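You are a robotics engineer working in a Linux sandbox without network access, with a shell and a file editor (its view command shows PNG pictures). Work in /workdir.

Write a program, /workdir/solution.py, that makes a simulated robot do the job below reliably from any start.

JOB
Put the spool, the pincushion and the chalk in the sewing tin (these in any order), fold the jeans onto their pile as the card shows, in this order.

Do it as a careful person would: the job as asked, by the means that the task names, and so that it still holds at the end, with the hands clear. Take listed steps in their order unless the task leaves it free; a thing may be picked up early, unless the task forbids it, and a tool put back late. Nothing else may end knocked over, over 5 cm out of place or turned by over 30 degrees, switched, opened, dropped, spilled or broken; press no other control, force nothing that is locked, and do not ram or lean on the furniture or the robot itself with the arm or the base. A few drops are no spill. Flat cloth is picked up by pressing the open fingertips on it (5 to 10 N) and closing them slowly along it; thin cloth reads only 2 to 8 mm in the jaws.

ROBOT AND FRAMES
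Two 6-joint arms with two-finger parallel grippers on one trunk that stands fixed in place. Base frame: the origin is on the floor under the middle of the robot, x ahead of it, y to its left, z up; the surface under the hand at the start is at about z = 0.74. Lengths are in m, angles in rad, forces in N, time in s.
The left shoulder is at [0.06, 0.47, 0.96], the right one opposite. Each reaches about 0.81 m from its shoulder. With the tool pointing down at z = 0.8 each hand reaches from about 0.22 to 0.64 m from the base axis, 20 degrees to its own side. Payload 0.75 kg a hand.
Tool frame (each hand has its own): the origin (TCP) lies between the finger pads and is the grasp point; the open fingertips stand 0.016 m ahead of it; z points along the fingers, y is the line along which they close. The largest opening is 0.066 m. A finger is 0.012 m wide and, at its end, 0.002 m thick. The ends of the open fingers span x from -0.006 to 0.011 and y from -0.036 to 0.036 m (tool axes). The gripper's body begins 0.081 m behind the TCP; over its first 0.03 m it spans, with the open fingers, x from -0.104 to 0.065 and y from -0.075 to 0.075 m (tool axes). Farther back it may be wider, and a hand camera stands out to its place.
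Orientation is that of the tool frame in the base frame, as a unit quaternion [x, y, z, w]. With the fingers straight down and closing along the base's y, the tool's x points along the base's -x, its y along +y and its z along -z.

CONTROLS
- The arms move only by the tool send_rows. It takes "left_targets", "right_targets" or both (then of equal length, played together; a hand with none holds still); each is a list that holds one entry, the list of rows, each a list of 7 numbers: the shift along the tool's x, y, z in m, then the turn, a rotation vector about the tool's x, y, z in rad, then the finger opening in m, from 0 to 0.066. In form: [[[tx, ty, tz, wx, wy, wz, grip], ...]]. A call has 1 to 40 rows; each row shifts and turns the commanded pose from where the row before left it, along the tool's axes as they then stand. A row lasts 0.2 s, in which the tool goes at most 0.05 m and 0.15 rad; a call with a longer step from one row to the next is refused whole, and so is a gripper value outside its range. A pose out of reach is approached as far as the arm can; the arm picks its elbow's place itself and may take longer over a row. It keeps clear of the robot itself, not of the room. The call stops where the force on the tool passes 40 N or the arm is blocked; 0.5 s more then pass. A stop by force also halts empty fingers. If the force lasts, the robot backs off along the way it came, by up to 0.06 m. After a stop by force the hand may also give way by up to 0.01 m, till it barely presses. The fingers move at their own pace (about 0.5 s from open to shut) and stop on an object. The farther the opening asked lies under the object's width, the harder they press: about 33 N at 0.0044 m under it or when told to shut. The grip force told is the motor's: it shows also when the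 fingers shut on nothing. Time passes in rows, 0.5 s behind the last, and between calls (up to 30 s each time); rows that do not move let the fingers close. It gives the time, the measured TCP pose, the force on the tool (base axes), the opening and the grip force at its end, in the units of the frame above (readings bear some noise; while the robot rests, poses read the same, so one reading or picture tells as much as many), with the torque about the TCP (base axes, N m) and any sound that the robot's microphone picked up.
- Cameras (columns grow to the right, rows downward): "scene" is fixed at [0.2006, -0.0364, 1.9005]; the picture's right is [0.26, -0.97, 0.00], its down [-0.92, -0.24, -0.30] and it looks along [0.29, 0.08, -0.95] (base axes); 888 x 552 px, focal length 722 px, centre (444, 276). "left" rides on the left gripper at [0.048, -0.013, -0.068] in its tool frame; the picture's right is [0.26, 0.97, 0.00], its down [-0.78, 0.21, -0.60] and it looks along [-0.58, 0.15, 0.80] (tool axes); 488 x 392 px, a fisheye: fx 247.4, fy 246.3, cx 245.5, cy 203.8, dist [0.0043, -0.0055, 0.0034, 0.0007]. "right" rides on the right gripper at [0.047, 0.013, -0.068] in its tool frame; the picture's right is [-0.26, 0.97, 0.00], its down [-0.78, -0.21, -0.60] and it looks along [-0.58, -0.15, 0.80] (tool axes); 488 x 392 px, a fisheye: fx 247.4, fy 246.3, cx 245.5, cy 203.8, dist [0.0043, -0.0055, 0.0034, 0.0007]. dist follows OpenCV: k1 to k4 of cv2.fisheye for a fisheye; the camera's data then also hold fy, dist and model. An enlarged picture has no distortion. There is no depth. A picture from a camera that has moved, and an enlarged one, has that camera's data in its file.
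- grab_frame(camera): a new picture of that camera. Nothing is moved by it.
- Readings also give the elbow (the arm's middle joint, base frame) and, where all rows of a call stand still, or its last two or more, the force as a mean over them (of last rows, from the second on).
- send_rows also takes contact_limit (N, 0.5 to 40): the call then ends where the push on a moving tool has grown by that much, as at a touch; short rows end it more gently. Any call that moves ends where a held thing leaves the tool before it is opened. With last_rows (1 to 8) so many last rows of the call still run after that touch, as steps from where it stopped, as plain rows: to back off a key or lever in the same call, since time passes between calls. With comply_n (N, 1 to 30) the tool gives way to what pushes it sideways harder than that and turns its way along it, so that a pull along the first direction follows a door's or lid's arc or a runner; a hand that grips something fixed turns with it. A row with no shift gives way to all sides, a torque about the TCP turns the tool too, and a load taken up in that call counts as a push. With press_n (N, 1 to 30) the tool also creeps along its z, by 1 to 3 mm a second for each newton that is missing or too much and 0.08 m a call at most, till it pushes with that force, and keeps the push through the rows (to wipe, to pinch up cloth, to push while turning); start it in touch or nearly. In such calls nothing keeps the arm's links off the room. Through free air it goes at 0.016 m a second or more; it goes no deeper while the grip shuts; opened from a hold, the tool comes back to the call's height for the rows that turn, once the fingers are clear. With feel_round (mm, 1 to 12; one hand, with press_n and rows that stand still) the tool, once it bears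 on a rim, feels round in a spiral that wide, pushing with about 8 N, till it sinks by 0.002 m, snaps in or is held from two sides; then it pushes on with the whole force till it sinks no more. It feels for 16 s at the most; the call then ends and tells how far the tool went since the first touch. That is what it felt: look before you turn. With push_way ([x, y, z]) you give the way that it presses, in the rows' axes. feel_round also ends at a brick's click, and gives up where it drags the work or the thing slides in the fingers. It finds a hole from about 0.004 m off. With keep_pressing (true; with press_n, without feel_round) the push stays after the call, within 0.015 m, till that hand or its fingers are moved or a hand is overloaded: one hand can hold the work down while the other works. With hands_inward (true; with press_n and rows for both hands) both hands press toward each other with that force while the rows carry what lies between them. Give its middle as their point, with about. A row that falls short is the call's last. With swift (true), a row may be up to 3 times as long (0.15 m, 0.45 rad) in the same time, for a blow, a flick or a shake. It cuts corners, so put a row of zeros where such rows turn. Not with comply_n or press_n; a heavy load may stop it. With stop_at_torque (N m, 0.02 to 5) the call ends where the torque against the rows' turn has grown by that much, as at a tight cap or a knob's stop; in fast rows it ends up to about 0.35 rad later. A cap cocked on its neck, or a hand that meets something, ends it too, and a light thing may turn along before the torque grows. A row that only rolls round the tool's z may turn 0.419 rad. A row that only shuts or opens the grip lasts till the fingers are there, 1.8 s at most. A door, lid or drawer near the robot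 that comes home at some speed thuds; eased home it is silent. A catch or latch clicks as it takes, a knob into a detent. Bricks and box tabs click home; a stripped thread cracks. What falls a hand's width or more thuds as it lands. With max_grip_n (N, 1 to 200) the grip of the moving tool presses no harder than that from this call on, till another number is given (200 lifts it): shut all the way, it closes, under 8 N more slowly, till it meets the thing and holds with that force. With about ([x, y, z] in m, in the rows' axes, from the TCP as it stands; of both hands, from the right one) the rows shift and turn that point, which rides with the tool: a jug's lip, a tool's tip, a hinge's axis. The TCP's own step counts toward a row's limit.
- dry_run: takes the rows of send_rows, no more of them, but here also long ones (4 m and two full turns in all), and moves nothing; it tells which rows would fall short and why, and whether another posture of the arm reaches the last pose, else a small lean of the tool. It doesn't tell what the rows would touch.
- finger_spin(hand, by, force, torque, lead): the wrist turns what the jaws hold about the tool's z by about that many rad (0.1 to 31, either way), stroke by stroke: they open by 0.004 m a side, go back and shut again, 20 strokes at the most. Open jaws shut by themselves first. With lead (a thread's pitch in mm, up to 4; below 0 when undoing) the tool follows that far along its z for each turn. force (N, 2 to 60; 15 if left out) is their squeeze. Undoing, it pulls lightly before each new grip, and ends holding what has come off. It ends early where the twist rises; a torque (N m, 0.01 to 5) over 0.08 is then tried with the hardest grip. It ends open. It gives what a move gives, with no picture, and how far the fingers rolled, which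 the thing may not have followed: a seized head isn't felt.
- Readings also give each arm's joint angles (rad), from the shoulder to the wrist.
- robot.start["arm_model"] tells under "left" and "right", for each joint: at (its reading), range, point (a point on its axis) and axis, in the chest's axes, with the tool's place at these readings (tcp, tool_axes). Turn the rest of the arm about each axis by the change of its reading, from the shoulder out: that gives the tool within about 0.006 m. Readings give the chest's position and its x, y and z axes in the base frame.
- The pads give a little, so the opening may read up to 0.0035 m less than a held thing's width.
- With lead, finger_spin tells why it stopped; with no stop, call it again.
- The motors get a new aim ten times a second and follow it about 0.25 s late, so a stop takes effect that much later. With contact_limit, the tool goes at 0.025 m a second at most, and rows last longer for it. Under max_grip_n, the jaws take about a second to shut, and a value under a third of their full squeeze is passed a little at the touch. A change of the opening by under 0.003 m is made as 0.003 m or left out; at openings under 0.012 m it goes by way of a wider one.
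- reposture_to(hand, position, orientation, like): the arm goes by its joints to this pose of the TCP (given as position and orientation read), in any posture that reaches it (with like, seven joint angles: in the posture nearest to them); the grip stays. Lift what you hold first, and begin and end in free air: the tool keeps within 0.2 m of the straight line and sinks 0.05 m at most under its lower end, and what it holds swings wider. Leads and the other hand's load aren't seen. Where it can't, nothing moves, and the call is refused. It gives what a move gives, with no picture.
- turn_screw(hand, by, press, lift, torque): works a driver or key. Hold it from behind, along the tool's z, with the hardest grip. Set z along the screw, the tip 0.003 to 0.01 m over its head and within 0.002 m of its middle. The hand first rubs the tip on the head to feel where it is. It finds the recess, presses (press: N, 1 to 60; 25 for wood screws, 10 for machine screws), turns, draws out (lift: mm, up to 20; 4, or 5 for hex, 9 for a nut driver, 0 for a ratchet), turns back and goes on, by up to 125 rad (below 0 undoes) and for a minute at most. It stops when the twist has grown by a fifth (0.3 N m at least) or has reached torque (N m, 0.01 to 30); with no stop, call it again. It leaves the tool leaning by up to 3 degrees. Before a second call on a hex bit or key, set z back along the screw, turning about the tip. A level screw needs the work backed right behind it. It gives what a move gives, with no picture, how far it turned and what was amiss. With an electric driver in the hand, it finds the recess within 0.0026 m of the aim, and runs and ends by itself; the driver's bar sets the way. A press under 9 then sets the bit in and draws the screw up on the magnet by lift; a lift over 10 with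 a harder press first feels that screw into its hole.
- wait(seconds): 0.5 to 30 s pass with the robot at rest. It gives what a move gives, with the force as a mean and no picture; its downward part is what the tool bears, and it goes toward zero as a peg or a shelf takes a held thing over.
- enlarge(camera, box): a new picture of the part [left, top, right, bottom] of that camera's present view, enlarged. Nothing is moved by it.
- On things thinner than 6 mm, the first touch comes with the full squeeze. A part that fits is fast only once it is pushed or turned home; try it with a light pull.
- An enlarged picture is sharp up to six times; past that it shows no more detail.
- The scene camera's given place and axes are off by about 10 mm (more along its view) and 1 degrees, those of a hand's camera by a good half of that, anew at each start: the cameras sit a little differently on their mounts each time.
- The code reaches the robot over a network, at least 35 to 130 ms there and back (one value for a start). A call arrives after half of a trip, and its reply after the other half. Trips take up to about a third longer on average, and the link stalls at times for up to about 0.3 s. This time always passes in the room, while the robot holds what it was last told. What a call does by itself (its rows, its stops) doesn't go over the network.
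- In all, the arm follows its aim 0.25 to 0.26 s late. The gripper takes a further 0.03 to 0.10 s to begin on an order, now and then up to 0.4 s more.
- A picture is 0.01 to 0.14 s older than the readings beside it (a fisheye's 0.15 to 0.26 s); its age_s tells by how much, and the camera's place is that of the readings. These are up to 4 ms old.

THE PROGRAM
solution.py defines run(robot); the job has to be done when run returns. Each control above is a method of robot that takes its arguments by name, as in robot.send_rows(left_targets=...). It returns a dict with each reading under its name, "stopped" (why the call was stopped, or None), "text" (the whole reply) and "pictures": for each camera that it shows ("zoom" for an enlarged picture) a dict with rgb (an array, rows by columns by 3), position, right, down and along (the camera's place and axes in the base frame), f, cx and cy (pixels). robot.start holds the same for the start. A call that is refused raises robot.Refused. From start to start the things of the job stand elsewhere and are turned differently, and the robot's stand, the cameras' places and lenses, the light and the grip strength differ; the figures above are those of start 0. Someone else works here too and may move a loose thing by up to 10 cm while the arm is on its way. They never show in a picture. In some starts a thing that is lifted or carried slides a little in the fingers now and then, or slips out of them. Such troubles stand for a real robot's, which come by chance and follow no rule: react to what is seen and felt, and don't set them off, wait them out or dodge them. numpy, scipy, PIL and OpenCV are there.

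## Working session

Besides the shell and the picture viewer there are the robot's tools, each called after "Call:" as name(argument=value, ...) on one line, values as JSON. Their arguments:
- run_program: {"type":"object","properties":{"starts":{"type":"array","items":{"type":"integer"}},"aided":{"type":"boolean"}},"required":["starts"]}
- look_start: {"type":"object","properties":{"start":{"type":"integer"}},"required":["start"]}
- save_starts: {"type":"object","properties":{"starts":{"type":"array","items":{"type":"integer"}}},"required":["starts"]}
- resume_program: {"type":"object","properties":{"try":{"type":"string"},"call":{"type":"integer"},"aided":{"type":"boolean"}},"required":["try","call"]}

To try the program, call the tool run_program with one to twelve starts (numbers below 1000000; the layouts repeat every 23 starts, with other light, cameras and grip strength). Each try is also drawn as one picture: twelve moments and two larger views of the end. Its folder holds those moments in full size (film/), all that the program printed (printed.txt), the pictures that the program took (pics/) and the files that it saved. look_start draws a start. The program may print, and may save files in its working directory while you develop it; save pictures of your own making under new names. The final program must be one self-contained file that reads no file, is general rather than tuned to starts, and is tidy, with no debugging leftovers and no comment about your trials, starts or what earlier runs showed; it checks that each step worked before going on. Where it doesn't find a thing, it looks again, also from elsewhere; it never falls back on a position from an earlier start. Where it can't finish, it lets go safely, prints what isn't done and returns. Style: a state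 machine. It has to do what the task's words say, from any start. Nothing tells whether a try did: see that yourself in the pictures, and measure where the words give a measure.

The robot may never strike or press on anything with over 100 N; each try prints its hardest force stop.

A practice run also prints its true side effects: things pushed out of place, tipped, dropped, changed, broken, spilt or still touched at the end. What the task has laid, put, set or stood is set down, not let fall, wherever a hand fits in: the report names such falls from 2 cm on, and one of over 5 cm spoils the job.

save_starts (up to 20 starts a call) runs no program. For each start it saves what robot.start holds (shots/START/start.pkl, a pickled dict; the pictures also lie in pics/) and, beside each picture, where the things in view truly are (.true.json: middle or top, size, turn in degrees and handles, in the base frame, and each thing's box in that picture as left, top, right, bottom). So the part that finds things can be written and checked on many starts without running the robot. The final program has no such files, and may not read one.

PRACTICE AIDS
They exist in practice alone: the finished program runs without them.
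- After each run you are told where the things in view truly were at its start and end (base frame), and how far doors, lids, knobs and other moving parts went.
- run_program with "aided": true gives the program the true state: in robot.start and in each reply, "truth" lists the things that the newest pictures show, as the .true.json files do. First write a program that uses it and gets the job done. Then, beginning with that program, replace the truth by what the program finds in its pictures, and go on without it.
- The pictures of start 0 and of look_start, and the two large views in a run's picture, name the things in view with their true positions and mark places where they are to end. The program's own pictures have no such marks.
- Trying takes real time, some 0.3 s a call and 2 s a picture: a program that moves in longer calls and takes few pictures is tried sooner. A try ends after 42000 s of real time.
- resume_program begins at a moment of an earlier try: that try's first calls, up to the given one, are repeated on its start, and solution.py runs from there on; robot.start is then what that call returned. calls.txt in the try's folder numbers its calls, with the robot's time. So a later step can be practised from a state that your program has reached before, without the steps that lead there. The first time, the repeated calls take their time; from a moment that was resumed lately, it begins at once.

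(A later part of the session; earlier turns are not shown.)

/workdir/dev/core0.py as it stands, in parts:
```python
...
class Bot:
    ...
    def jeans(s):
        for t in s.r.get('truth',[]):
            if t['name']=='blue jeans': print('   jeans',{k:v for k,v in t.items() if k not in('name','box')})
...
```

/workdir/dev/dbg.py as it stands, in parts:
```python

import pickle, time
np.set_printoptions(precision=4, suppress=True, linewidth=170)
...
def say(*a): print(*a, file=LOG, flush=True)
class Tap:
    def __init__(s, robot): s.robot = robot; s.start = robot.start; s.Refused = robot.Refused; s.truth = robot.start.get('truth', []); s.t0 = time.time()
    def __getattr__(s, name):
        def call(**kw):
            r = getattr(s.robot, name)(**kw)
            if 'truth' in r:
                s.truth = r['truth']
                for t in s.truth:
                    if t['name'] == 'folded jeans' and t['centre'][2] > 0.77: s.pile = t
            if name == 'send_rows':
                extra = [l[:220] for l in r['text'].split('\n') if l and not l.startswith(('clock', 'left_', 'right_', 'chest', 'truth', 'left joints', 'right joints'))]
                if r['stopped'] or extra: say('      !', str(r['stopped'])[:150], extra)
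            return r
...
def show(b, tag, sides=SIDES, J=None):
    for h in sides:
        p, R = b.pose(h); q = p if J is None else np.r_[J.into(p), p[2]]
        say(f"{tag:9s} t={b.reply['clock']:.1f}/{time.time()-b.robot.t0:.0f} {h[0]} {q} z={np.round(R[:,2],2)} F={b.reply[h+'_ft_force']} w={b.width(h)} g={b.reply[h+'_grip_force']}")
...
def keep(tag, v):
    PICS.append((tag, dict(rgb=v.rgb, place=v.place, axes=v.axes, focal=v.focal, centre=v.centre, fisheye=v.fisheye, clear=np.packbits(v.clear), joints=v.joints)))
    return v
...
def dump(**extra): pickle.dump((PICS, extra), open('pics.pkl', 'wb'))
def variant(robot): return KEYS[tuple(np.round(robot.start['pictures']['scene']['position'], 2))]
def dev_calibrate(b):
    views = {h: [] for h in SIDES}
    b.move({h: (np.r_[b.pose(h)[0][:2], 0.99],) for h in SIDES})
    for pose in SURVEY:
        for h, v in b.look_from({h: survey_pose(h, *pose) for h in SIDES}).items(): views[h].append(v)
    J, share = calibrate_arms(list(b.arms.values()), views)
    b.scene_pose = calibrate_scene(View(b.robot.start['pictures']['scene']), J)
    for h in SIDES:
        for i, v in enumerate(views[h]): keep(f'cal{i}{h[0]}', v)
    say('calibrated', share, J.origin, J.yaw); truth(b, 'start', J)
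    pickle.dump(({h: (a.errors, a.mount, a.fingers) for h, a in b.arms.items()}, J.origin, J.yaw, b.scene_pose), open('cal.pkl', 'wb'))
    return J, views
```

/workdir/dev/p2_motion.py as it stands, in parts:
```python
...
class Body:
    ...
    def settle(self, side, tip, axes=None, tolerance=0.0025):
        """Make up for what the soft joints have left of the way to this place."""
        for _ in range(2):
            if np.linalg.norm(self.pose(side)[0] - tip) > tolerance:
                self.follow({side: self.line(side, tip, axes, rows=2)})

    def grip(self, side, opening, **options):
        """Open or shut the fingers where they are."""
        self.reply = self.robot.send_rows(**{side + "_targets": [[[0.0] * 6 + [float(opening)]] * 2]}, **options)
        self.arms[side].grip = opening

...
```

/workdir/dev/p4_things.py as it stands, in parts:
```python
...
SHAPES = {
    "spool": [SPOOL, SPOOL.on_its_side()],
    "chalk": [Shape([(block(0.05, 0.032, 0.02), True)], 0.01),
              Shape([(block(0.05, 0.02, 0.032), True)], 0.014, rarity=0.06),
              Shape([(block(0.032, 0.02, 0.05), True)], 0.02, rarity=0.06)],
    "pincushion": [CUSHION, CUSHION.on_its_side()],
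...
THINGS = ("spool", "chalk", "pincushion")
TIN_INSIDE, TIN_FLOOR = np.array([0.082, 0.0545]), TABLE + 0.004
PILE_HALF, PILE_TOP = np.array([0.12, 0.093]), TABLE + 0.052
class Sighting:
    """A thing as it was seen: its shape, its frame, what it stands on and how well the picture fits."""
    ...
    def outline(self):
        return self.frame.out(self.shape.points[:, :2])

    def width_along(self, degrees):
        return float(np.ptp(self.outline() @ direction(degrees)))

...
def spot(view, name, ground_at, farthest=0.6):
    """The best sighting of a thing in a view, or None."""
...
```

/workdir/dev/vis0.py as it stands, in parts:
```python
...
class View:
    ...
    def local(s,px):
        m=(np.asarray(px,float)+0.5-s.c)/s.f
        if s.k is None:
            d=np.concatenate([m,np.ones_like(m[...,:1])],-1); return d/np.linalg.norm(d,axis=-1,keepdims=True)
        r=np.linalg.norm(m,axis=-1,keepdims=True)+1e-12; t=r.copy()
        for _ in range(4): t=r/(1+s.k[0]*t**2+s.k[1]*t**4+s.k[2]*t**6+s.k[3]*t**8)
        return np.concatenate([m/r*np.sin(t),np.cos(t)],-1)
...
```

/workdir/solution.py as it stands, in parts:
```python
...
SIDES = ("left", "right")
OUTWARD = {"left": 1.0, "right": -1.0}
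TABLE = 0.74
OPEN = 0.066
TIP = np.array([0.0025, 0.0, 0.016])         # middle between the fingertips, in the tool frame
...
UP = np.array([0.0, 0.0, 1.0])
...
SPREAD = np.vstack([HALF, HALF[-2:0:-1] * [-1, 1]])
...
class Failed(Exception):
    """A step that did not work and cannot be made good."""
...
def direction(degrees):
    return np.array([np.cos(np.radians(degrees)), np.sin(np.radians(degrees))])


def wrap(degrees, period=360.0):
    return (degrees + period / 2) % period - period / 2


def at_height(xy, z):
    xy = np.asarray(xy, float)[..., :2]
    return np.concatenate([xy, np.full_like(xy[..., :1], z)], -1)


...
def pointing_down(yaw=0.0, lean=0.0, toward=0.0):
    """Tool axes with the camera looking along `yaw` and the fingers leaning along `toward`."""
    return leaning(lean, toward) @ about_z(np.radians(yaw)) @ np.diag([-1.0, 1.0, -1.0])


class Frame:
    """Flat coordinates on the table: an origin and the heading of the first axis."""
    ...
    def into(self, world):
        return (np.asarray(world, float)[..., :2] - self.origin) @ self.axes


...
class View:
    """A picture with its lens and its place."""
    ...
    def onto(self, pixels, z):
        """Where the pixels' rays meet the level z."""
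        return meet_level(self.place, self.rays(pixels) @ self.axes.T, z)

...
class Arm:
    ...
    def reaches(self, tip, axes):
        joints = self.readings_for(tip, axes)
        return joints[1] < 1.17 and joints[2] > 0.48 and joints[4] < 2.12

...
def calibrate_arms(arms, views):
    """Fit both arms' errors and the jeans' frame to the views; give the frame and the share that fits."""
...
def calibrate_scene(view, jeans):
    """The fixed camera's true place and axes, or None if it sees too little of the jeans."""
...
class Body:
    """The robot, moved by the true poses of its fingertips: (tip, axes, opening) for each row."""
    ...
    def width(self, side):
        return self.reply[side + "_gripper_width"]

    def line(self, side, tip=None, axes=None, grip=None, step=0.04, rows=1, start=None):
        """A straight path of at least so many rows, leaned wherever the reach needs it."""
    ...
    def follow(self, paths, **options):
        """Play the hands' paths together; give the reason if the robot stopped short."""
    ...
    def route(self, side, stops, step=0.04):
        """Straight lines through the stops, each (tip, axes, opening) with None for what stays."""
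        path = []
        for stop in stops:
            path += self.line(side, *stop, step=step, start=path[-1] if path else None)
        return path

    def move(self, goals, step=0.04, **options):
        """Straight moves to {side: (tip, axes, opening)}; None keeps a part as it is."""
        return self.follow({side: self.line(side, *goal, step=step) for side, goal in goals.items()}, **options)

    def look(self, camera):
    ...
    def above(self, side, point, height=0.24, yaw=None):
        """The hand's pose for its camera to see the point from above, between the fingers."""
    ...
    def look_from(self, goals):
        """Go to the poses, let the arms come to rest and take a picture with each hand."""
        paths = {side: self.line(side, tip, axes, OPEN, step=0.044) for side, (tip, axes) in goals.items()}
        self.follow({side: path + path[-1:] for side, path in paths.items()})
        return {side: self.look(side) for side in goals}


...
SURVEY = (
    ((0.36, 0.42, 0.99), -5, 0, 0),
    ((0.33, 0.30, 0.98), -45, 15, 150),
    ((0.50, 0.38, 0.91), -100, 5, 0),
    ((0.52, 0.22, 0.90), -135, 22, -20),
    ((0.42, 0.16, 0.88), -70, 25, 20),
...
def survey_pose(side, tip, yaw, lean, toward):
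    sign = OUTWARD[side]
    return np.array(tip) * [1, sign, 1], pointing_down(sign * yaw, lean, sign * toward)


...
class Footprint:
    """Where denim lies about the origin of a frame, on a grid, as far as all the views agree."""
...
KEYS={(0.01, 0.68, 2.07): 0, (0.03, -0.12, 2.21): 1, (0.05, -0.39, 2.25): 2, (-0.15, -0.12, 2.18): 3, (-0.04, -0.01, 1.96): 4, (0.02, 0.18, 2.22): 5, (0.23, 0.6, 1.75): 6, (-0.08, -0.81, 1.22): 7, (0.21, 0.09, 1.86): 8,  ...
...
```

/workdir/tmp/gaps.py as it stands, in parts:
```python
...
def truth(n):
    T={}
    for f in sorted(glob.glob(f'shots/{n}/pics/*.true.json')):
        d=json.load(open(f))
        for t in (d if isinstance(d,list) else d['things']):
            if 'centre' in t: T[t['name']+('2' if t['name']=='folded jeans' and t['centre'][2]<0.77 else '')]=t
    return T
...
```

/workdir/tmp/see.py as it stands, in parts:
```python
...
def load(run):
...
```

View /workdir/tmp/t.png

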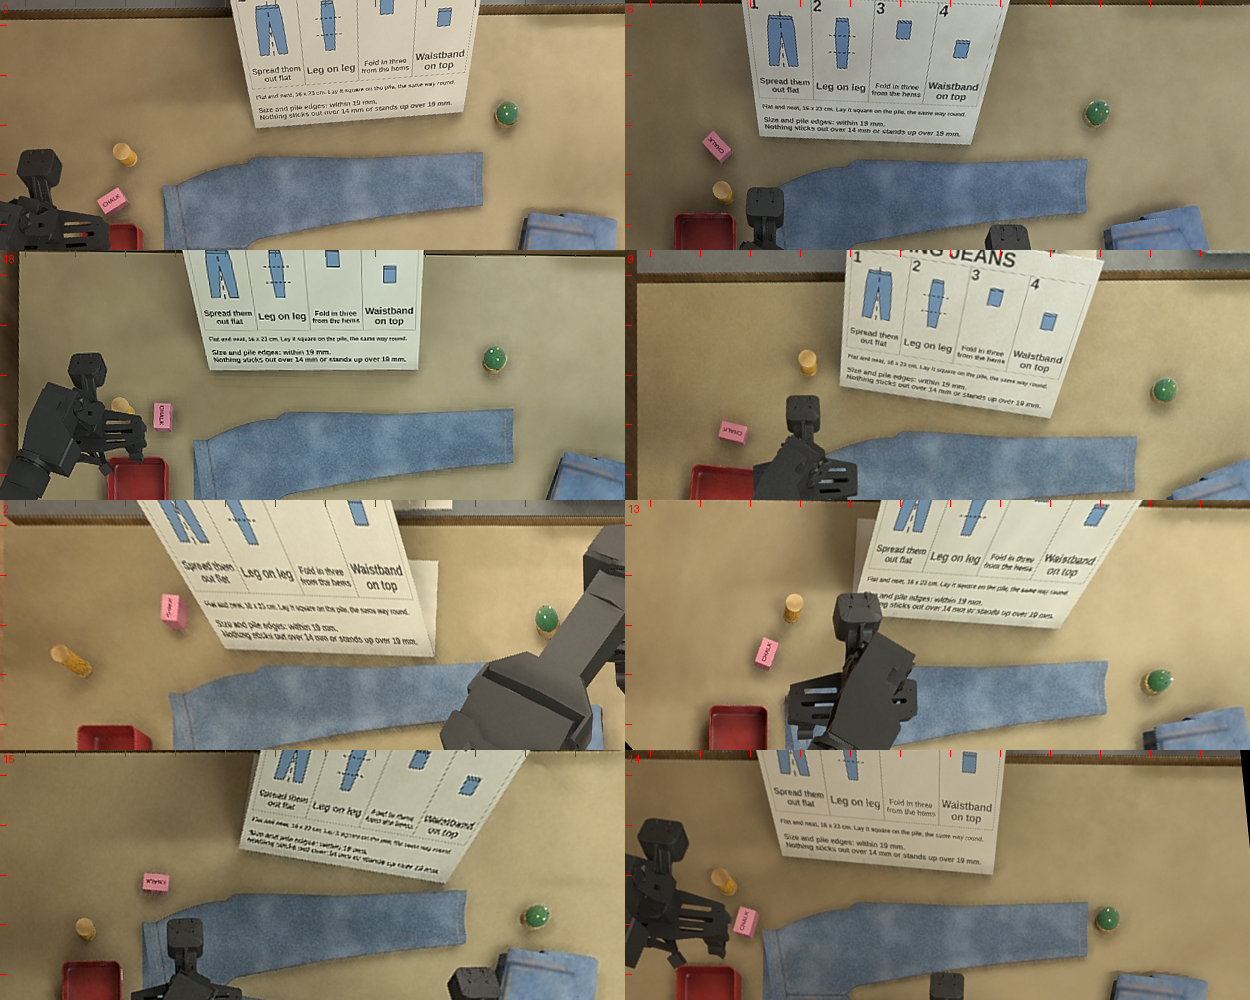

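```bash
cd /workdir && cat > dev/p5_grasp.py <<'E'


# ---------------------------------------------------------------- handling the small things

SQUEEZE = 12
CARRYING = TABLE + 0.08
# Points of the open hand that come near the table, in the tool frame: fingers, camera and body.
HAND_POINTS = np.array([(x, y * side, z) for side in (-1, 1) for x, y, z in (
    (0.002, 0.036, 0.016), (0.002, 0.044, -0.005), (0.002, 0.052, -0.025), (0.06, 0.02, -0.06), (0.065, 0.075, -0.081))])


def distance_to(outline, point):
    """How far a point lies outside an outline; below zero inside it."""
    return -cv2.pointPolygonTest(np.float32(outline), (float(point[0]), float(point[1])), True)


def rectangle(frame, half):
    return frame.out(np.array([(-1, -1), (1, -1), (1, 1), (-1, 1)]) * half)


def crowding(tip, axes, obstacles):
    """By how much the open hand lacks room among the obstacles, each (outline, top)."""
    points = tip + (HAND_POINTS - TIP) @ axes.T
    return max([0.012 - distance_to(outline, point) for outline, top in obstacles
                for point in points if point[2] < top + 0.004] + [0.0])


def staging(arm, point, z=TABLE + 0.15):
    """A place between the shoulder and the point, from which the hand goes out to it past the card."""
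    point = np.asarray(point)[:2]
    return at_height(point - direction(arm.outward(point)) * max(0.0, point[0] - 0.53), z)


class Grasp:
    """A hold on a small thing with level jaws, leaned along the camera's heading as the reach needs."""

    def __init__(self, arm, thing, obstacles, least_lean=0):
        self.side, self.thing = arm.side, thing
        self.clearance = 0.004 if thing.ground < TABLE + 0.005 else 0.006
        outward = arm.outward(thing.place)
        turns = range(-90, 91, 10) if thing.shape.is_round else wrap(thing.frame.yaw - outward + np.arange(0, 360, 90))
        choices = []
        for yaw in (outward + t for t in turns if abs(t) < 100 and thing.width_along(outward + t + 90) < 0.056):
            for lean in range(least_lean, 46, 2):
                tip, axes = self.pose(thing.place, thing.ground, yaw, lean)
                if arm.reaches(tip + at_height(0.012 * direction(outward), 0.01), axes):
                    cost = lean + 0.15 * abs(yaw - outward) + 1000 * thing.width_along(yaw + 90)
                    choices.append((cost + 3000 * crowding(tip, axes, obstacles), yaw, lean))
                    break
        if not choices:
            raise Failed(f"the {thing.name} is out of the {arm.side} arm's reach")
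        _, self.yaw, self.lean = min(choices)
        self.tip, self.axes = self.pose(thing.place, thing.ground, self.yaw, self.lean)
        self.width, self.length = thing.width_along(self.yaw + 90), thing.width_along(self.yaw)

    def pose(self, place, ground, yaw, lean):
        """The hand's pose while the held thing rests at this place."""
        ahead = (self.thing.shape.grip_height - self.clearance) * np.tan(np.radians(lean))
        return at_height(place + ahead * direction(yaw), ground + self.clearance), pointing_down(yaw, lean, yaw)

    def hover(self):
        return self.tip + at_height(-0.03 * direction(self.yaw), 0.075), self.axes

    def holds(self, body):
        return abs(body.width(self.side) - self.width) < 0.011


def lean_needed(arm, place):
    """How far the fingers must lean outward to touch the table at this place."""
    yaw = arm.outward(place)
    tip = at_height(place + 0.015 * direction(yaw), TABLE + 0.01)
    return next((lean for lean in range(0, 46, 2) if arm.reaches(tip, pointing_down(yaw, lean, yaw))), 46)


def free_place(tin, inside, length, still_to_come):
    """Where in the tin a thing goes, along its frame: at the far end of the longest free stretch."""
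    spans = sorted((x.min(), x.max()) for x in (tin.into(thing.outline())[:, 0] for thing in inside))
    ends = np.r_[-TIN_INSIDE[0], np.ravel(spans), TIN_INSIDE[0]].reshape(-1, 2)
    near, far = max(ends, key=lambda stretch: stretch[1] - stretch[0])
    gap = (far - near - length - 0.049 * still_to_come) / (still_to_come + 2)
    return tin.out((max(far - np.clip(gap, 0.006, 0.012) - length / 2, (near + far) / 2), 0.0))
E
cat > dev/p6_job.py <<'E'


# ---------------------------------------------------------------- the job

class Job:
    """The state machine. Each state does one step, checks it and gives the state that comes next."""

    def __init__(self, robot):
        self.body = Body(robot)
        self.arms = self.body.arms
        self.tries = Counter()
        self.left_to_do = [*THINGS, "jeans"]
        self.seen = {}                  # the last sighting of the tin and of each small thing
        self.jeans = self.pile = None   # frames
        self.name = self.grasp = self.hold = None

    def run(self):
        state = self.calibrate
        while state is not None:
            say(f"== {state.__name__} {self.name} t={self.body.reply['clock']:.0f}")  #D
            if state.__name__ == STOP_AT: return self.park()  #D
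            state = state()

    def attempt(self, step, limit):
        """Count a try at a step; give the number of earlier ones."""
        self.tries[step] += 1
        if self.tries[step] > limit:
            raise Failed(f"could not {step}")
        return self.tries[step] - 1

    # ------------------------------------------------ looking about

    def survey(self, shift=0.0):
        body, views = self.body, {side: [] for side in SIDES}
        body.move({side: (at_height(body.pose(side)[0], 0.99),) for side in SIDES})
        for tip, *stance in SURVEY:
            poses = {side: survey_pose(side, np.add(tip, (0, 0, shift)), *stance) for side in SIDES}
            for side, view in body.look_from(poses).items():
                views[side].append(view)
        return views

    def withdraw(self, *sides):
        """Lift the hands straight up, then take them to their own sides, out of each other's way."""
        body = self.body
        paths = {}
        for side in sides:
            tip = body.pose(side)[0]
            stops = [(at_height(tip, max(tip[2], TABLE + 0.13)),), (staging(self.arms[side], tip, TABLE + 0.2),),
                     (np.array([0.34, 0.44 * OUTWARD[side], 0.99]), pointing_down(), OPEN)]
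            paths[side] = body.route(side, stops, step=0.044)
        body.follow(paths)

    def ground_at(self, view, pixel, height):
        """The level that a thing stands on, seen at this pixel so high above it."""
        grounds = [(rectangle(self.pile, PILE_HALF), PILE_TOP), (self.jeans.out(SPREAD), TABLE + 0.008)]
        if "tin" in self.seen:
            grounds.append((rectangle(self.seen["tin"].frame, TIN_INSIDE), TIN_FLOOR))
        return next((z for outline, z in grounds if distance_to(outline, view.onto(pixel, z + height)) < 0), TABLE)

    def sight(self, name, views, farthest=0.6):
        """Note the best sighting of a thing in these views, and give it; None if they don't show it."""
        ground_at = (lambda *_: TABLE) if name == "tin" else self.ground_at
        found = [spot(view, name, ground_at, farthest) for view in views]
        found = [(s.fit - 0.5 * np.linalg.norm(at_height(s.place, TABLE) - view.place), s) for s, view in zip(found, views) if s]
        if not found:
            say('   no', name)  #D
            return None
        self.seen[name] = max(found, key=lambda pair: pair[0])[1]
        seen_truth(self.body, self.seen[name])  #D
        return self.seen[name]

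    def search(self, name):
        """Find a thing that isn't where it was: with the fixed camera, then from all round."""
        self.seen.pop(name, None)
        self.withdraw(*SIDES)
        if self.sight(name, [keep('search', self.body.look("scene"))], farthest=2.0):
            return
        for shift in (0.0, 0.05):
            if self.sight(name, sum(self.survey(shift).values(), [])):
                return self.withdraw(*SIDES)
        raise Failed(f"the {name} is nowhere to be seen")

    def in_tin(self, name):
        return name in self.seen and (np.abs(self.seen["tin"].frame.into(self.seen[name].place)) < TIN_INSIDE).all()

    def obstacles(self, but):
        others = [(cv2.convexHull(np.float32(s.outline()))[:, 0], s.ground + s.shape.height)
                  for name, s in self.seen.items() if name != but]
        return others + [(rectangle(self.pile, PILE_HALF), PILE_TOP), (self.jeans.out(SPREAD), TABLE + 0.009)]

    def calibrate(self):
        views = self.survey(0.02 * self.attempt("find the spread jeans", 3))
        self.jeans, share = calibrate_arms(list(self.arms.values()), views)
        dev_calibrated(self, views, share)  #D
        if share < 0.45:
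            return self.calibrate
        self.body.scene_pose = calibrate_scene(View(self.body.robot.start["pictures"]["scene"]), self.jeans)
        beyond_hems = Frame(self.jeans.out((-0.03, -0.22)), self.jeans.yaw)
        box = Footprint(views["right"], beyond_hems, (0.28, 0.21), [PILE_TOP - 0.01],
                        lambda local: local[..., 1] < 0.15).box(np.arange(-45, 45))
        if box is None:
            return self.calibrate
        self.pile = box[0]
        pile_truth(self, box[1])  #D
        for name in ("tin", *THINGS):
            self.sight(name, views["left"] + views["right"])
        self.withdraw(*SIDES)
        return self.choose_thing

    # ------------------------------------------------ the sewing things

    def hand_for(self, name):
        place = self.seen[name].place
        return "left" if lean_needed(self.arms["left"], place) <= max(30, lean_needed(self.arms["right"], place)) else "right"

    def choose_thing(self):
        waiting = [name for name in THINGS if name in self.left_to_do]
        for name in ("tin", *waiting):
            if name not in self.seen:
                self.search(name)
        if not waiting:
            return self.check_tin
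        shoulder = self.arms["left"].shoulder[:2]
        self.name = min(waiting, key=lambda name: np.linalg.norm(self.seen[name].place - shoulder))
        return self.check_tin if self.in_tin(self.name) else self.approach_thing

    def handover_place(self):
        """The place on the bare table between the legs that both arms reach best."""
        places = self.jeans.out([(0.0, v) for v in np.arange(0.12, 0.33, 0.02)])
        return min(places, key=lambda place: max(lean_needed(self.arms["left"], place) + 6, lean_needed(self.arms["right"], place)))

    def plan_grasp(self):
        side = self.hand_for(self.name)
        least_lean = lean_needed(self.arms[side], self.handover_place()) if side == "right" else 0
        return Grasp(self.arms[side], self.seen[self.name], self.obstacles(but=self.name), least_lean)

    def approach_thing(self):
        """Hover over the thing until a fresh look finds it where the hand is set to take it."""
        body, name = self.body, self.name
        self.attempt(f"take hold of the {name}", 16)
        grasp = self.plan_grasp()
        side, (tip, axes) = grasp.side, grasp.hover()
        other = SIDES[side == "left"]
        if abs(body.pose(other)[0][1]) < 0.3:
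            self.withdraw(other)
        if np.linalg.norm(body.pose(side)[0] - tip) > 0.15:
            body.move({side: (staging(self.arms[side], tip), axes, OPEN)}, step=0.044)
        view = body.look_from({side: (tip, axes)})[side]
        keep('hover', view); show(body, 'hover', [side])  #D
        for neighbour in set(THINGS) - {name}:
            self.sight(neighbour, [view], farthest=0.3)
        if not self.sight(name, [view]):
            self.search(name)
            return self.choose_thing
        self.grasp = self.plan_grasp()
        if self.in_tin(name):
            return self.check_tin
        steady = self.grasp.side == side and np.linalg.norm(self.grasp.tip - grasp.tip) < 0.02
        return self.take_thing if steady and abs(self.grasp.yaw - grasp.yaw) < 25 else self.approach_thing

    def take_thing(self):
        body, grasp, side = self.body, self.grasp, self.grasp.side
        over = grasp.tip + (grasp.thing.shape.height + 0.012) * UP
        body.move({side: (over, grasp.axes, OPEN)}, step=0.025)
        body.settle(side, over, grasp.axes)
        blocked = body.move({side: (grasp.tip, grasp.axes)}, step=0.015) or body.pose(side)[0][2] > grasp.tip[2] + 0.008
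        show(body, 'down', [side]); say('   aim', grasp.tip, 'yaw', round(grasp.yaw), 'lean', grasp.lean, 'width', round(grasp.width, 3), 'blocked', blocked)  #D
        if not blocked:
            body.settle(side, grasp.tip, grasp.axes)
            show(body, 'settled', [side]); keep('down', body.look(side))  #D
            body.grip(side, 0.0, max_grip_n=SQUEEZE)
            show(body, 'shut', [side]); seen_truth(body, grasp.thing)  #D
            if grasp.holds(body):
                return self.stow_thing if side == "left" else self.pass_thing
            body.grip(side, OPEN)
        body.move({side: (at_height(body.pose(side)[0], over[2] + 0.02),)}, step=0.025)
        return self.approach_thing

    def carry(self, tip, axes):
        """Lift the held thing and bring it over this place; tell whether it is still held."""
        body, side = self.body, self.grasp.side
        start = body.pose(side)[0]
        z = max(CARRYING, self.grasp.tip[2] + 0.03)
        stops = [(at_height(start, z),), (staging(self.arms[side], start, z),), (at_height(tip, z), axes)]
        stopped = body.follow({side: body.route(side, stops, step=0.03)})
        show(body, 'carried', [side])  #D
        return not stopped and self.grasp.holds(body)

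    def set_down(self, tip, axes):
        """Lower the held thing till it rests and let go of it; tell whether it got down there."""
        body, side = self.body, self.grasp.side
        for height in (0.05, 0.012):
            if body.move({side: (tip + height * UP, axes)}, step=0.018) or not self.grasp.holds(body):
                return False
            body.settle(side, at_height(tip, body.pose(side)[0][2]), axes)
            show(body, 'lowered', [side])  #D
        body.follow({side: body.line(side, rows=5)}, press_n=3, push_way=[float(x) for x in -axes[2]])
        show(body, 'touched', [side]); say('   aim', tip)  #D
        if body.pose(side)[0][2] > tip[2] + 0.014:
            return False
        self.release()
        return True

    def release(self):
        body, side = self.body, self.grasp.side
        body.grip(side, min(OPEN, body.width(side) + 0.014))
        tip, axes = body.pose(side)
        body.follow({side: body.route(side, [(tip - 0.03 * axes[:, 2],), (at_height(tip - 0.03 * axes[:, 2], CARRYING),)], step=0.02)})

    def after_mishap(self, again):
        """Where a carried thing didn't get down: the same step again, or a search if it is gone."""
        if self.grasp.holds(self.body):
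            return again
        self.search(self.name)
        return self.choose_thing

    def pass_thing(self):
        """Set the thing down where the left hand can take it."""
        grasp = self.grasp
        self.attempt(f"pass the {self.name} to the left hand", 5)
        place = self.handover_place()
        yaw = self.arms["right"].outward(place)
        tip, axes = grasp.pose(place, TABLE, yaw, grasp.lean)
        if not (self.carry(tip, axes) and self.set_down(tip, axes)):
            return self.after_mishap(self.pass_thing)
        turned = grasp.thing.frame.yaw + yaw - grasp.yaw
        self.seen[self.name] = Sighting(self.name, grasp.thing.shape, Frame(place, turned), TABLE)
        return self.approach_thing

    def tin_frame(self):
        """The tin's frame, heading along its length away from the robot."""
        frame = self.seen["tin"].frame
        return Frame(frame.origin, wrap(frame.yaw + 30, 180) - 30)

    def stow_thing(self):
        """Bring the thing over the tin, look into it and set the thing down in the free part."""
        body, grasp = self.body, self.grasp
        self.attempt(f"put the {self.name} in the tin", 8)
        before = self.tin_frame()
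        axes = pointing_down(before.yaw, grasp.lean, before.yaw)
        if not self.carry(before.origin, axes):
            return self.after_mishap(self.stow_thing)
        view = body.look("left")
        keep('tin', view)  #D
        if not self.sight("tin", [view]):
            self.sight("tin", [body.look("scene")], farthest=2.0)
            return self.stow_thing
        tin = self.tin_frame()
        if np.linalg.norm(tin.origin - before.origin) > 0.025:
            return self.stow_thing
        stowed = [name for name in THINGS if name not in self.left_to_do]
        for name in stowed:
            self.sight(name, [view], farthest=0.3)
        place = free_place(tin, [self.seen[name] for name in stowed], grasp.length, len(THINGS) - len(stowed) - 1)
        say('   slot', tin.into(place), [(n, tin.into(self.seen[n].place)) for n in stowed])  #D
        if not self.set_down(*grasp.pose(place, TIN_FLOOR, tin.yaw, grasp.lean)):
            return self.after_mishap(self.stow_thing)
        turned = grasp.thing.frame.yaw + tin.yaw - grasp.yaw
        self.seen[self.name] = Sighting(self.name, grasp.thing.shape, Frame(place, turned), TIN_FLOOR)
        return self.check_tin

    def check_tin(self):
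        """Look into the tin from above and note which of the things are in it."""
        self.attempt("get all three things into the tin", 12)
        expected = [name for name in THINGS if self.in_tin(name)]
        view = self.body.look_from({"left": self.body.above("left", self.seen["tin"].place, 0.22)})["left"]
        keep('check', view)  #D
        if not self.sight("tin", [view]):
            self.search("tin")
            return self.check_tin
        for name in expected:
            if not self.sight(name, [view]):
                del self.seen[name]
        self.left_to_do = [name for name in THINGS if not self.in_tin(name)] + ["jeans"]
        return self.choose_thing if len(self.left_to_do) > 1 else self.find_jeans

    def find_jeans(self):
        return self.park

    # ------------------------------------------------ the end

    def park(self):
        self.withdraw(*SIDES)

    def let_go_safely(self):
        """Lower whatever is held onto what lies under it, open the fingers and withdraw."""
        body = self.body
        for side in SIDES:
            if self.arms[side].grip == 0.0:
                down = [float(x) for x in -body.pose(side)[1][2]]
                for _ in range(4):
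                    body.follow({side: body.line(side, rows=20)}, press_n=3, push_way=down)
                body.grip(side, OPEN)
        self.park()


def run(robot):
    robot = Tap(robot)  #D
    job = Job(robot)
    try:
        job.run()
    except (Failed, robot.Refused) as trouble:
        say('FAILED', traceback.format_exc())  #D
        print(f"Stopped: {trouble}. Not done: {', '.join(job.left_to_do)}.")
        job.let_go_safely()
    except Exception: say('FAILED', traceback.format_exc())  #D
    finally: dev_end(job)  #D
E
python3 - <<'E'
s=open('/workdir/dev/dbg.py').read()
s=s[:s.index('def dev_calibrate')]
s=s.replace('import pickle, time','import pickle, time, traceback')
s=s.replace("                s.truth = r['truth']\n","                s.truth = r['truth']; s.known.update({t['name']: t for t in s.truth if 'centre' in t})\n").replace("s.t0 = time.time()","s.t0 = time.time(); s.known = {t['name']: t for t in s.truth if 'centre' in t}; s.pile = None")
s=s.replace("return KEYS[tuple(np.round(robot.start['pictures']['scene']['position'], 2))]","return KEYS.get(tuple(np.round(robot.start['pictures']['scene']['position'], 2)), 0)")
s+='''def dev_calibrated(job, views, share):
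    for h in SIDES:
        for i, v in enumerate(views[h]): keep(f'cal{i}{h[0]}', v)
    say('calibrated', share, job.jeans.origin, job.jeans.yaw); truth(job.body, 'start', job.jeans)
def seen_truth(b, s):
    t = b.robot.known.get('sewing tin' if s.name == 'tin' else s.name)
    e = '' if t is None else f"err {np.round((s.place - t['centre'][:2]) * 1000)} dyaw {wrap(s.frame.yaw - t['yaw'] + 90 * (s.name == 'tin'), 180):.0f} true z {t['centre'][2]} tilt {t['tilt']}"
    say(f'   saw {s.name} {np.round(s.place, 3)} yaw {s.frame.yaw:.0f} g {s.ground:.3f} fit {s.fit:.2f} shape {SHAPES[s.name].index(s.shape)}', e)
def pile_truth(job, size):
    t = job.body.robot.pile
    say('   pile', job.pile.origin, round(job.pile.yaw, 1), size, '' if t is None else ('true', np.round(job.pile.into(np.array(t['centre'])), 4), round(t['yaw'] + 90 - job.pile.yaw, 1)))
def dev_end(job):
    f = lambda F: None if F is None else (F.origin, F.yaw)
    say('END', job.left_to_do, dict(job.tries)); dump(J=f(job.jeans), P=f(job.pile), cal={h: (a.errors, a.mount) for h, a in job.arms.items()})
'''
open('/workdir/dev/dbg.py','w').write(s)
E
cat > build.py <<'E'
"""usage: build.py final | build.py dev [start,start,...] [NAME=value ...]  (concatenates the dev parts into solution.py)"""
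import sys, pickle, glob, re, os, numpy as np
src=''.join(open(f).read() for f in sorted(glob.glob('dev/p[0-9]*.py')))
if sys.argv[1]=='final':
    src=''.join(l for l in src.splitlines(True) if not l.rstrip().endswith('#D'))
    assert not re.search(r'\b(keep|say|show|truth|zoom)\(',src), re.findall(r'.*\b(?:keep|say|show|truth|zoom)\(.*',src)
else:
    keys={}; extra='STOP_AT=None\n'
    for a in sys.argv[2:]:
        if '=' in a: extra+=a+'\n'; continue
        for i,n in enumerate(a.split(',')):
            s=pickle.load(open(f'shots/{n}/start.pkl','rb')); keys[tuple(float(x) for x in np.round(s['pictures']['scene']['position'],2))]=i
    src+=open('dev/dbg.py').read()+f'KEYS={keys}\n'+extra
compile(src,'solution.py','exec'); open('solution.py','w').write(src)
E
python3 - <<'E'
s=open('/workdir/dev/p6_job.py').read()
s=s.replace("""        if self.sight(name, [keep('search', self.body.look("scene"))], farthest=2.0):
""","""        view = self.body.look("scene")
        keep('search', view)  #D
        if self.sight(name, [view], farthest=2.0):
""")
open('/workdir/dev/p6_job.py','w').write(s)
E
python3 build.py dev
cat > tmp/spot_scene.py <<'E'
import sys,time; sys.argv=['x']; exec(open('/workdir/tmp/see.py').read().split("if __name__")[0]); exec(open('/workdir/tmp/gaps.py').read().split("if __name__")[0]); exec(open('/workdir/dev/p4_things.py').read())
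for name in ('spool','chalk','pincushion','tin'):
    out=[]
    for n in range(40):
        v=View(pickle.load(open(f'shots/{n}/start.pkl','rb'))['pictures']['scene']); T=truth(n).get('sewing tin' if name=='tin' else name)
        f=spot(v,name,lambda *a:TABLE,2.0)
        out.append(f'{n}:'+('-' if f is None else f"{f.fit:.2f}/{np.linalg.norm(f.place-T['centre'][:2])*1000:.0f}" if T else '?'))
    print(name,' '.join(out))
E
python3 tmp/spot_scene.py
```

```text
spool 0:0.86/21 1:0.60/456 2:0.76/23 3:0.77/33 4:0.88/70 5:0.81/14 6:0.76/16 7:0.78/30 8:0.78/12 9:0.80/6 10:0.78/19 11:0.63/4 12:0.69/11 13:0.81/11 14:0.57/18 15:0.61/9 16:0.82/26 17:0.82/40 18:- 19:0.77/49 20:0.42/8 21:0.75/32 22:0.92/12 23:0.86/54 24:0.52/17 25:0.85/16 26:0.73/13 27:- 28:0.87/6 29:0.81/8 30:0.85/12 31:- 32:- 33:0.53/7 34:0.82/31 35:0.77/58 36:0.77/16 37:0.67/25 38:- 39:0.68/43
chalk 0:0.86/21 1:0.72/40 2:0.74/21 3:0.81/28 4:0.70/64 5:0.96/15 6:0.86/15 7:0.45/39 8:0.84/14 9:0.83/8 10:0.82/15 11:0.84/3 12:0.82/11 13:0.82/13 14:0.83/10 15:0.83/7 16:0.77/24 17:0.78/32 18:0.87/10 19:0.84/50 20:0.78/5 21:0.77/31 22:0.70/14 23:0.80/47 24:0.75/16 25:0.75/25 26:0.88/10 27:- 28:0.85/6 29:0.84/9 30:0.71/10 31:0.95/4 32:- 33:0.79/8 34:0.82/32 35:0.81/56 36:0.84/17 37:0.80/24 38:0.93/10 39:0.75/37
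pincushion 0:0.77/19 1:0.73/21 2:0.74/15 3:0.76/44 4:0.75/40 5:0.84/15 6:0.79/24 7:0.89/33 8:0.81/19 9:0.84/5 10:0.80/4 11:0.52/14 12:0.77/2 13:0.67/15 14:0.77/15 15:0.70/11 16:0.71/24 17:- 18:0.84/5 19:0.67/56 20:0.83/3 21:0.74/26 22:0.77/10 23:0.87/32 24:0.74/7 25:0.69/23 26:0.93/15 27:0.66/29 28:0.77/18 29:0.91/13 30:0.77/16 31:0.79/9 32:0.67/48 33:0.76/9 34:0.71/14 35:0.84/45 36:0.81/7 37:0.75/25 38:0.77/21 39:0.82/18
tin 0:0.84/23 1:0.75/32 2:0.86/26 3:- 4:- 5:0.79/23 6:0.91/15 7:0.93/26 8:0.92/12 9:0.60/35 10:0.96/16 11:0.91/5 12:0.61/15 13:0.92/16 14:0.94/8 15:0.91/8 16:0.86/28 17:0.94/37 18:0.90/13 19:0.96/50 20:- 21:0.88/31 22:0.91/10 23:0.96/46 24:0.70/28 25:0.82/10 26:0.90/12 27:- 28:0.93/7 29:0.91/12 30:0.44/46 31:0.48/37 32:- 33:- 34:0.80/37 35:0.92/49 36:0.72/3 37:0.90/17 38:0.91/12 39:0.94/32
```

```bash
cd /workdir && python3 - <<'E'
s=open('/workdir/dev/p6_job.py').read()
old=s[s.index('    def search(self, name):'):s.index('    def in_tin(self, name):')]
new='''    def search(self, name):
        """Find a thing that isn't where it was, by turns with the fixed camera and from all round."""
        self.seen.pop(name, None)
        self.withdraw(*SIDES)
        while name not in self.seen:
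            earlier = self.attempt(f"find the {name}", 8)
            if earlier % 2 == 0:
                view = self.body.look("scene")
                keep('search', view)  #D
                self.sight(name, [view], farthest=2.0)
            else:
                self.sight(name, sum(self.survey(0.01 * earlier).values(), []))
                self.withdraw(*SIDES)

'''
open('/workdir/dev/p6_job.py','w').write(s.replace(old,new))
E
python3 build.py dev
```

```text
(no output)
```

Call:
run_program(starts=[0,9], aided=true)

```text
start 0: the program ran to its end; ended at 91 s after 64 calls; force stops 1, the hardest at 41 N; side effects: none; picture: runs/012_start0/film.png
truly, at the start (base frame, m): spool middle [0.655, 0.392, 0.76], turned 26.0 degrees; sewing tin top [0.43, 0.42, 0.744], turned -90.0 degrees; pincushion middle [0.732, -0.372, 0.757], turned -79.0 degrees; chalk middle [0.565, 0.421, 0.75], turned -58.0 degrees; blue jeans middle [0.47, -0.003, 0.744], its own corners (two of the hem, then the upper outer ends) [[0.282, -0.323, 0.749], [0.658, -0.323, 0.749], [0.597, 0.321, 0.748], [0.346, 0.321, 0.751]], the middle of its top edge [0.47, 0.322, 0.742], 100% lying open; sewing tin middle [0.43, 0.42, 0.757], turned -90.0 degrees; folded jeans middle [0.407, -0.48, 0.779], turned -98.0 degrees; folded jeans middle [0.404, -0.476, 0.753], turned -100.0 degrees
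truly, at the end (base frame, m): spool middle [0.655, 0.392, 0.76], turned 26.0 degrees; sewing tin top [0.412, 0.423, 0.744], turned -93.0 degrees; pincushion middle [0.732, -0.372, 0.757], turned -79.0 degrees; chalk middle [0.368, 0.433, 0.754], turned -97.0 degrees; blue jeans middle [0.47, -0.003, 0.744], its own corners (two of the hem, then the upper outer ends) [[0.282, -0.323, 0.749], [0.658, -0.323, 0.749], [0.597, 0.321, 0.748], [0.346, 0.321, 0.751]], the middle of its top edge [0.47, 0.322, 0.742], 100% lying open; folded jeans middle [0.407, -0.48, 0.779], turned -98.0 degrees; folded jeans middle [0.404, -0.476, 0.753], turned -100.0 degrees; sewing tin middle [0.412, 0.423, 0.757], turned -93.0 degrees
Stopped: could not put the chalk in the tin. Not done: spool, chalk, pincushion, jeans.

start 9: the program ran to its end; ended at 185 s after 146 calls; force stops 0; side effects: none; picture: runs/012_start9/film.png
truly, at the start (base frame, m): spool middle [0.719, 0.279, 0.76], turned 6.0 degrees; sewing tin top [0.454, 0.423, 0.744], turned 174.0 degrees; pincushion middle [0.664, -0.418, 0.757], turned 123.0 degrees; chalk middle [0.587, 0.427, 0.75], turned 76.0 degrees; blue jeans middle [0.402, -0.038, 0.744], its own corners (two of the hem, then the upper outer ends) [[0.201, -0.349, 0.749], [0.576, -0.365, 0.749], [0.543, 0.281, 0.748], [0.292, 0.291, 0.751]], the middle of its top edge [0.415, 0.287, 0.742], 100% lying open; folded jeans middle [0.388, -0.543, 0.779], turned -70.0 degrees; folded jeans middle [0.377, -0.541, 0.753], turned -73.0 degrees; sewing tin middle [0.454, 0.423, 0.757], turned 174.0 degrees
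truly, at the end (base frame, m): spool middle [0.45, 0.431, 0.764], turned -70.0 degrees; sewing tin top [0.455, 0.432, 0.744], turned 176.0 degrees; pincushion middle [0.451, 0.488, 0.772], turned 120.0 degrees; chalk middle [0.453, 0.396, 0.754], turned -1.0 degrees; blue jeans middle [0.402, -0.038, 0.744], its own corners (two of the hem, then the upper outer ends) [[0.201, -0.349, 0.749], [0.576, -0.365, 0.749], [0.543, 0.281, 0.748], [0.292, 0.291, 0.751]], the middle of its top edge [0.415, 0.287, 0.742], 100% lying open; folded jeans middle [0.388, -0.543, 0.779], turned -70.0 degrees; folded jeans middle [0.377, -0.541, 0.753], turned -73.0 degrees; sewing tin middle [0.455, 0.432, 0.757], turned 176.0 degrees
```

```bash
cd /workdir && cut -c1-230 runs/012_start0/log.txt | head -70
```

```text
== calibrate None t=0
calibrated 0.7331402565163426 [ 0.4695 -0.3277] -0.6149999915444752
start     JEANS [[-188, 3, 9], [188, 7, 9], [121, 650, 8], [-130, 647, 11], [-6, 650, 2], [-3, 325, 4]] top 0.759 open 1.0
   pile [ 0.4032 -0.4821] -9.6 [0.234  0.1841] ('true', array([0.0034, 0.0027]), 1.6)
   saw tin [0.437 0.416] yaw 0 g 0.740 fit 0.99 shape 0 err [ 7. -4.] dyaw 0 true z 0.757 tilt 0
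   saw spool [0.665 0.388] yaw 0 g 0.740 fit 0.98 shape 0 err [10. -4.] dyaw -26 true z 0.76 tilt 0
   saw chalk [0.574 0.413] yaw 124 g 0.740 fit 0.80 shape 0 err [ 9. -8.] dyaw 2 true z 0.75 tilt 0
   saw pincushion [ 0.729 -0.378] yaw 0 g 0.740 fit 0.84 shape 0 err [-3. -6.] dyaw 79 true z 0.757 tilt 0
== choose_thing None t=26
== approach_thing chalk t=26
hover     t=29.3/36 l [0.5562 0.437  0.8161] z=[-0. -0. -1.] F=[-8.4, -0.5, 0.9] w=0.0661 g=0.0
   saw spool [0.661 0.384] yaw 0 g 0.740 fit 0.87 shape 0 err [ 6. -8.] dyaw -26 true z 0.76 tilt 0
   no pincushion
   saw chalk [0.572 0.411] yaw 122 g 0.740 fit 0.86 shape 0 err [  7. -10.] dyaw 0 true z 0.75 tilt 0
== take_thing chalk t=29
down      t=31.8/38 l [0.5719 0.4114 0.743 ] z=[-0.  0. -1.] F=[1.5, -0.3, 2.0] w=0.0661 g=0.0
   aim [0.5721 0.4112 0.744 ] yaw -58 lean 0 width 0.032 blocked False
settled   t=31.8/38 l [0.5719 0.4114 0.743 ] z=[-0.  0. -1.] F=[1.5, -0.3, 2.0] w=0.0661 g=0.0
shut      t=35.1/41 l [0.5703 0.4116 0.7393] z=[-0.01  0.   -1.  ] F=[3.3, -0.4, 3.2] w=0.0315 g=10.0
   saw chalk [0.572 0.411] yaw 122 g 0.740 fit 0.86 shape 0 err [ 9. -9.] dyaw -1 true z 0.75 tilt 0
== stow_thing chalk t=35
carried   t=38.3/44 l [0.4389 0.4157 0.8234] z=[ 0.01 -0.   -1.  ] F=[8.1, -1.2, -3.5] w=0.0315 g=9.9
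   saw tin [0.387 0.412] yaw 2 g 0.740 fit 0.92 shape 0 err [-43.  -8.] dyaw 2 true z 0.757 tilt 0
== stow_thing chalk t=38
carried   t=39.8/46 l [0.3852 0.4114 0.8172] z=[-0.  0. -1.] F=[5.9, -0.9, -2.3] w=0.0315 g=10.0
   saw tin [0.378 0.414] yaw 60 g 0.740 fit 0.49 shape 0 err [-52.  -6.] dyaw 60 true z 0.757 tilt 0
   slot [0.051 0.   ] []
lowered   t=43.6/51 l [0.3523 0.3724 0.7988] z=[ 0. -0. -1.] F=[6.8, -2.6, -2.9] w=0.0315 g=9.9
      ! stopped in row 3 (left hand): the force on the tool passed its limit at 41 N (the readings are from after the stop); the commanded pose is now the mea ['stops so far: 1, the hardest at 41 N', 'stopped in row 3 (left hand):
== stow_thing chalk t=45
      ! None ['stops so far: 1, the hardest at 41 N']
carried   t=46.7/54 l [0.3783 0.4155 0.8216] z=[ 0. -0. -1.] F=[-6.0, 1.6, -0.8] w=0.0315 g=10.7
   saw tin [0.453 0.431] yaw 8 g 0.740 fit 0.87 shape 0 err [17. 13.] dyaw 8 true z 0.757 tilt 0
== stow_thing chalk t=47
      ! None ['stops so far: 1, the hardest at 41 N']
carried   t=51.2/58 l [0.4501 0.4303 0.8153] z=[-0.02  0.   -1.  ] F=[-7.3, 0.6, 0.8] w=0.0315 g=10.0
   saw tin [0.388 0.402] yaw 8 g 0.740 fit 0.84 shape 0 err [-48. -16.] dyaw 8 true z 0.757 tilt 0
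== stow_thing chalk t=51
      ! None ['stops so far: 1, the hardest at 41 N']
carried   t=52.8/60 l [0.3864 0.403  0.8167] z=[-0.  0. -1.] F=[5.4, -0.9, -1.6] w=0.0315 g=9.8
   saw tin [0.385 0.411] yaw 58 g 0.740 fit 0.43 shape 0 err [-51.  -7.] dyaw 58 true z 0.757 tilt 0
   slot [0.051 0.   ] []
      ! None ['stops so far: 1, the hardest at 41 N']
lowered   t=54.9/63 l [0.4122 0.4531 0.7984] z=[ 0. -0. -1.] F=[-4.2, -0.2, 2.4] w=0.0315 g=9.9
      ! None ['stops so far: 1, the hardest at 41 N']
      ! None ['stops so far: 1, the hardest at 41 N']
lowered   t=57.0/65 l [0.414  0.4544 0.7659] z=[ 0. -0. -1.] F=[-1.9, -1.1, -2.1] w=0.0319 g=11.9
      ! None ['stops so far: 1, the hardest at 41 N']
touched   t=58.6/67 l [0.4165 0.455  0.766 ] z=[ 0.01 -0.   -1.  ] F=[-3.6, -0.7, 5.6] w=0.0319 g=11.8
   aim [0.4125 0.4539 0.748 ]
== stow_thing chalk t=59
      ! None ['stops so far: 1, the hardest at 41 N']
carried   t=60.1/69 l [0.3904 0.4106 0.8235] z=[ 0.02  0.   -1.  ] F=[6.2, -1.7, -1.6] w=0.0319 g=11.5
   saw tin [0.43  0.377] yaw 23 g 0.740 fit 0.57 shape 0 err [ -4. -45.] dyaw 24 true z 0.757 tilt 0
== stow_thing chalk t=60
      ! None ['stops so far: 1, the hardest at 41 N']
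carried   t=62.2/72 l [0.4303 0.3792 0.8205] z=[ 0.  0. -1.] F=[-6.1, 2.0, -0.6] w=0.0319 g=11.9
   saw tin [0.389 0.425] yaw 79 g 0.740 fit 0.49 shape 0 err [-45.   3.] dyaw 80 true z 0.757 tilt 0
== stow_thing chalk t=62
      ! None ['stops so far: 1, the hardest at 41 N']
carried   t=66.7/77 l [0.3853 0.4258 0.8155] z=[-0.01  0.   -1.  ] F=[6.6, -1.4, -2.5] w=0.0319 g=11.4
   saw tin [0.441 0.424] yaw -2 g 0.740 fit 0.93 shape 0 err [7. 2.] dyaw -1 true z 0.757 tilt 0
== stow_thing chalk t=67
FAILED Traceback (most recent call last):
  File "solution.py", line 1292, in run
    job.run()
    ~~~~~~~^^
  File "solution.py", line 1010, in run
    state = state()
  File "solution.py", line 1229, in stow_thing
```

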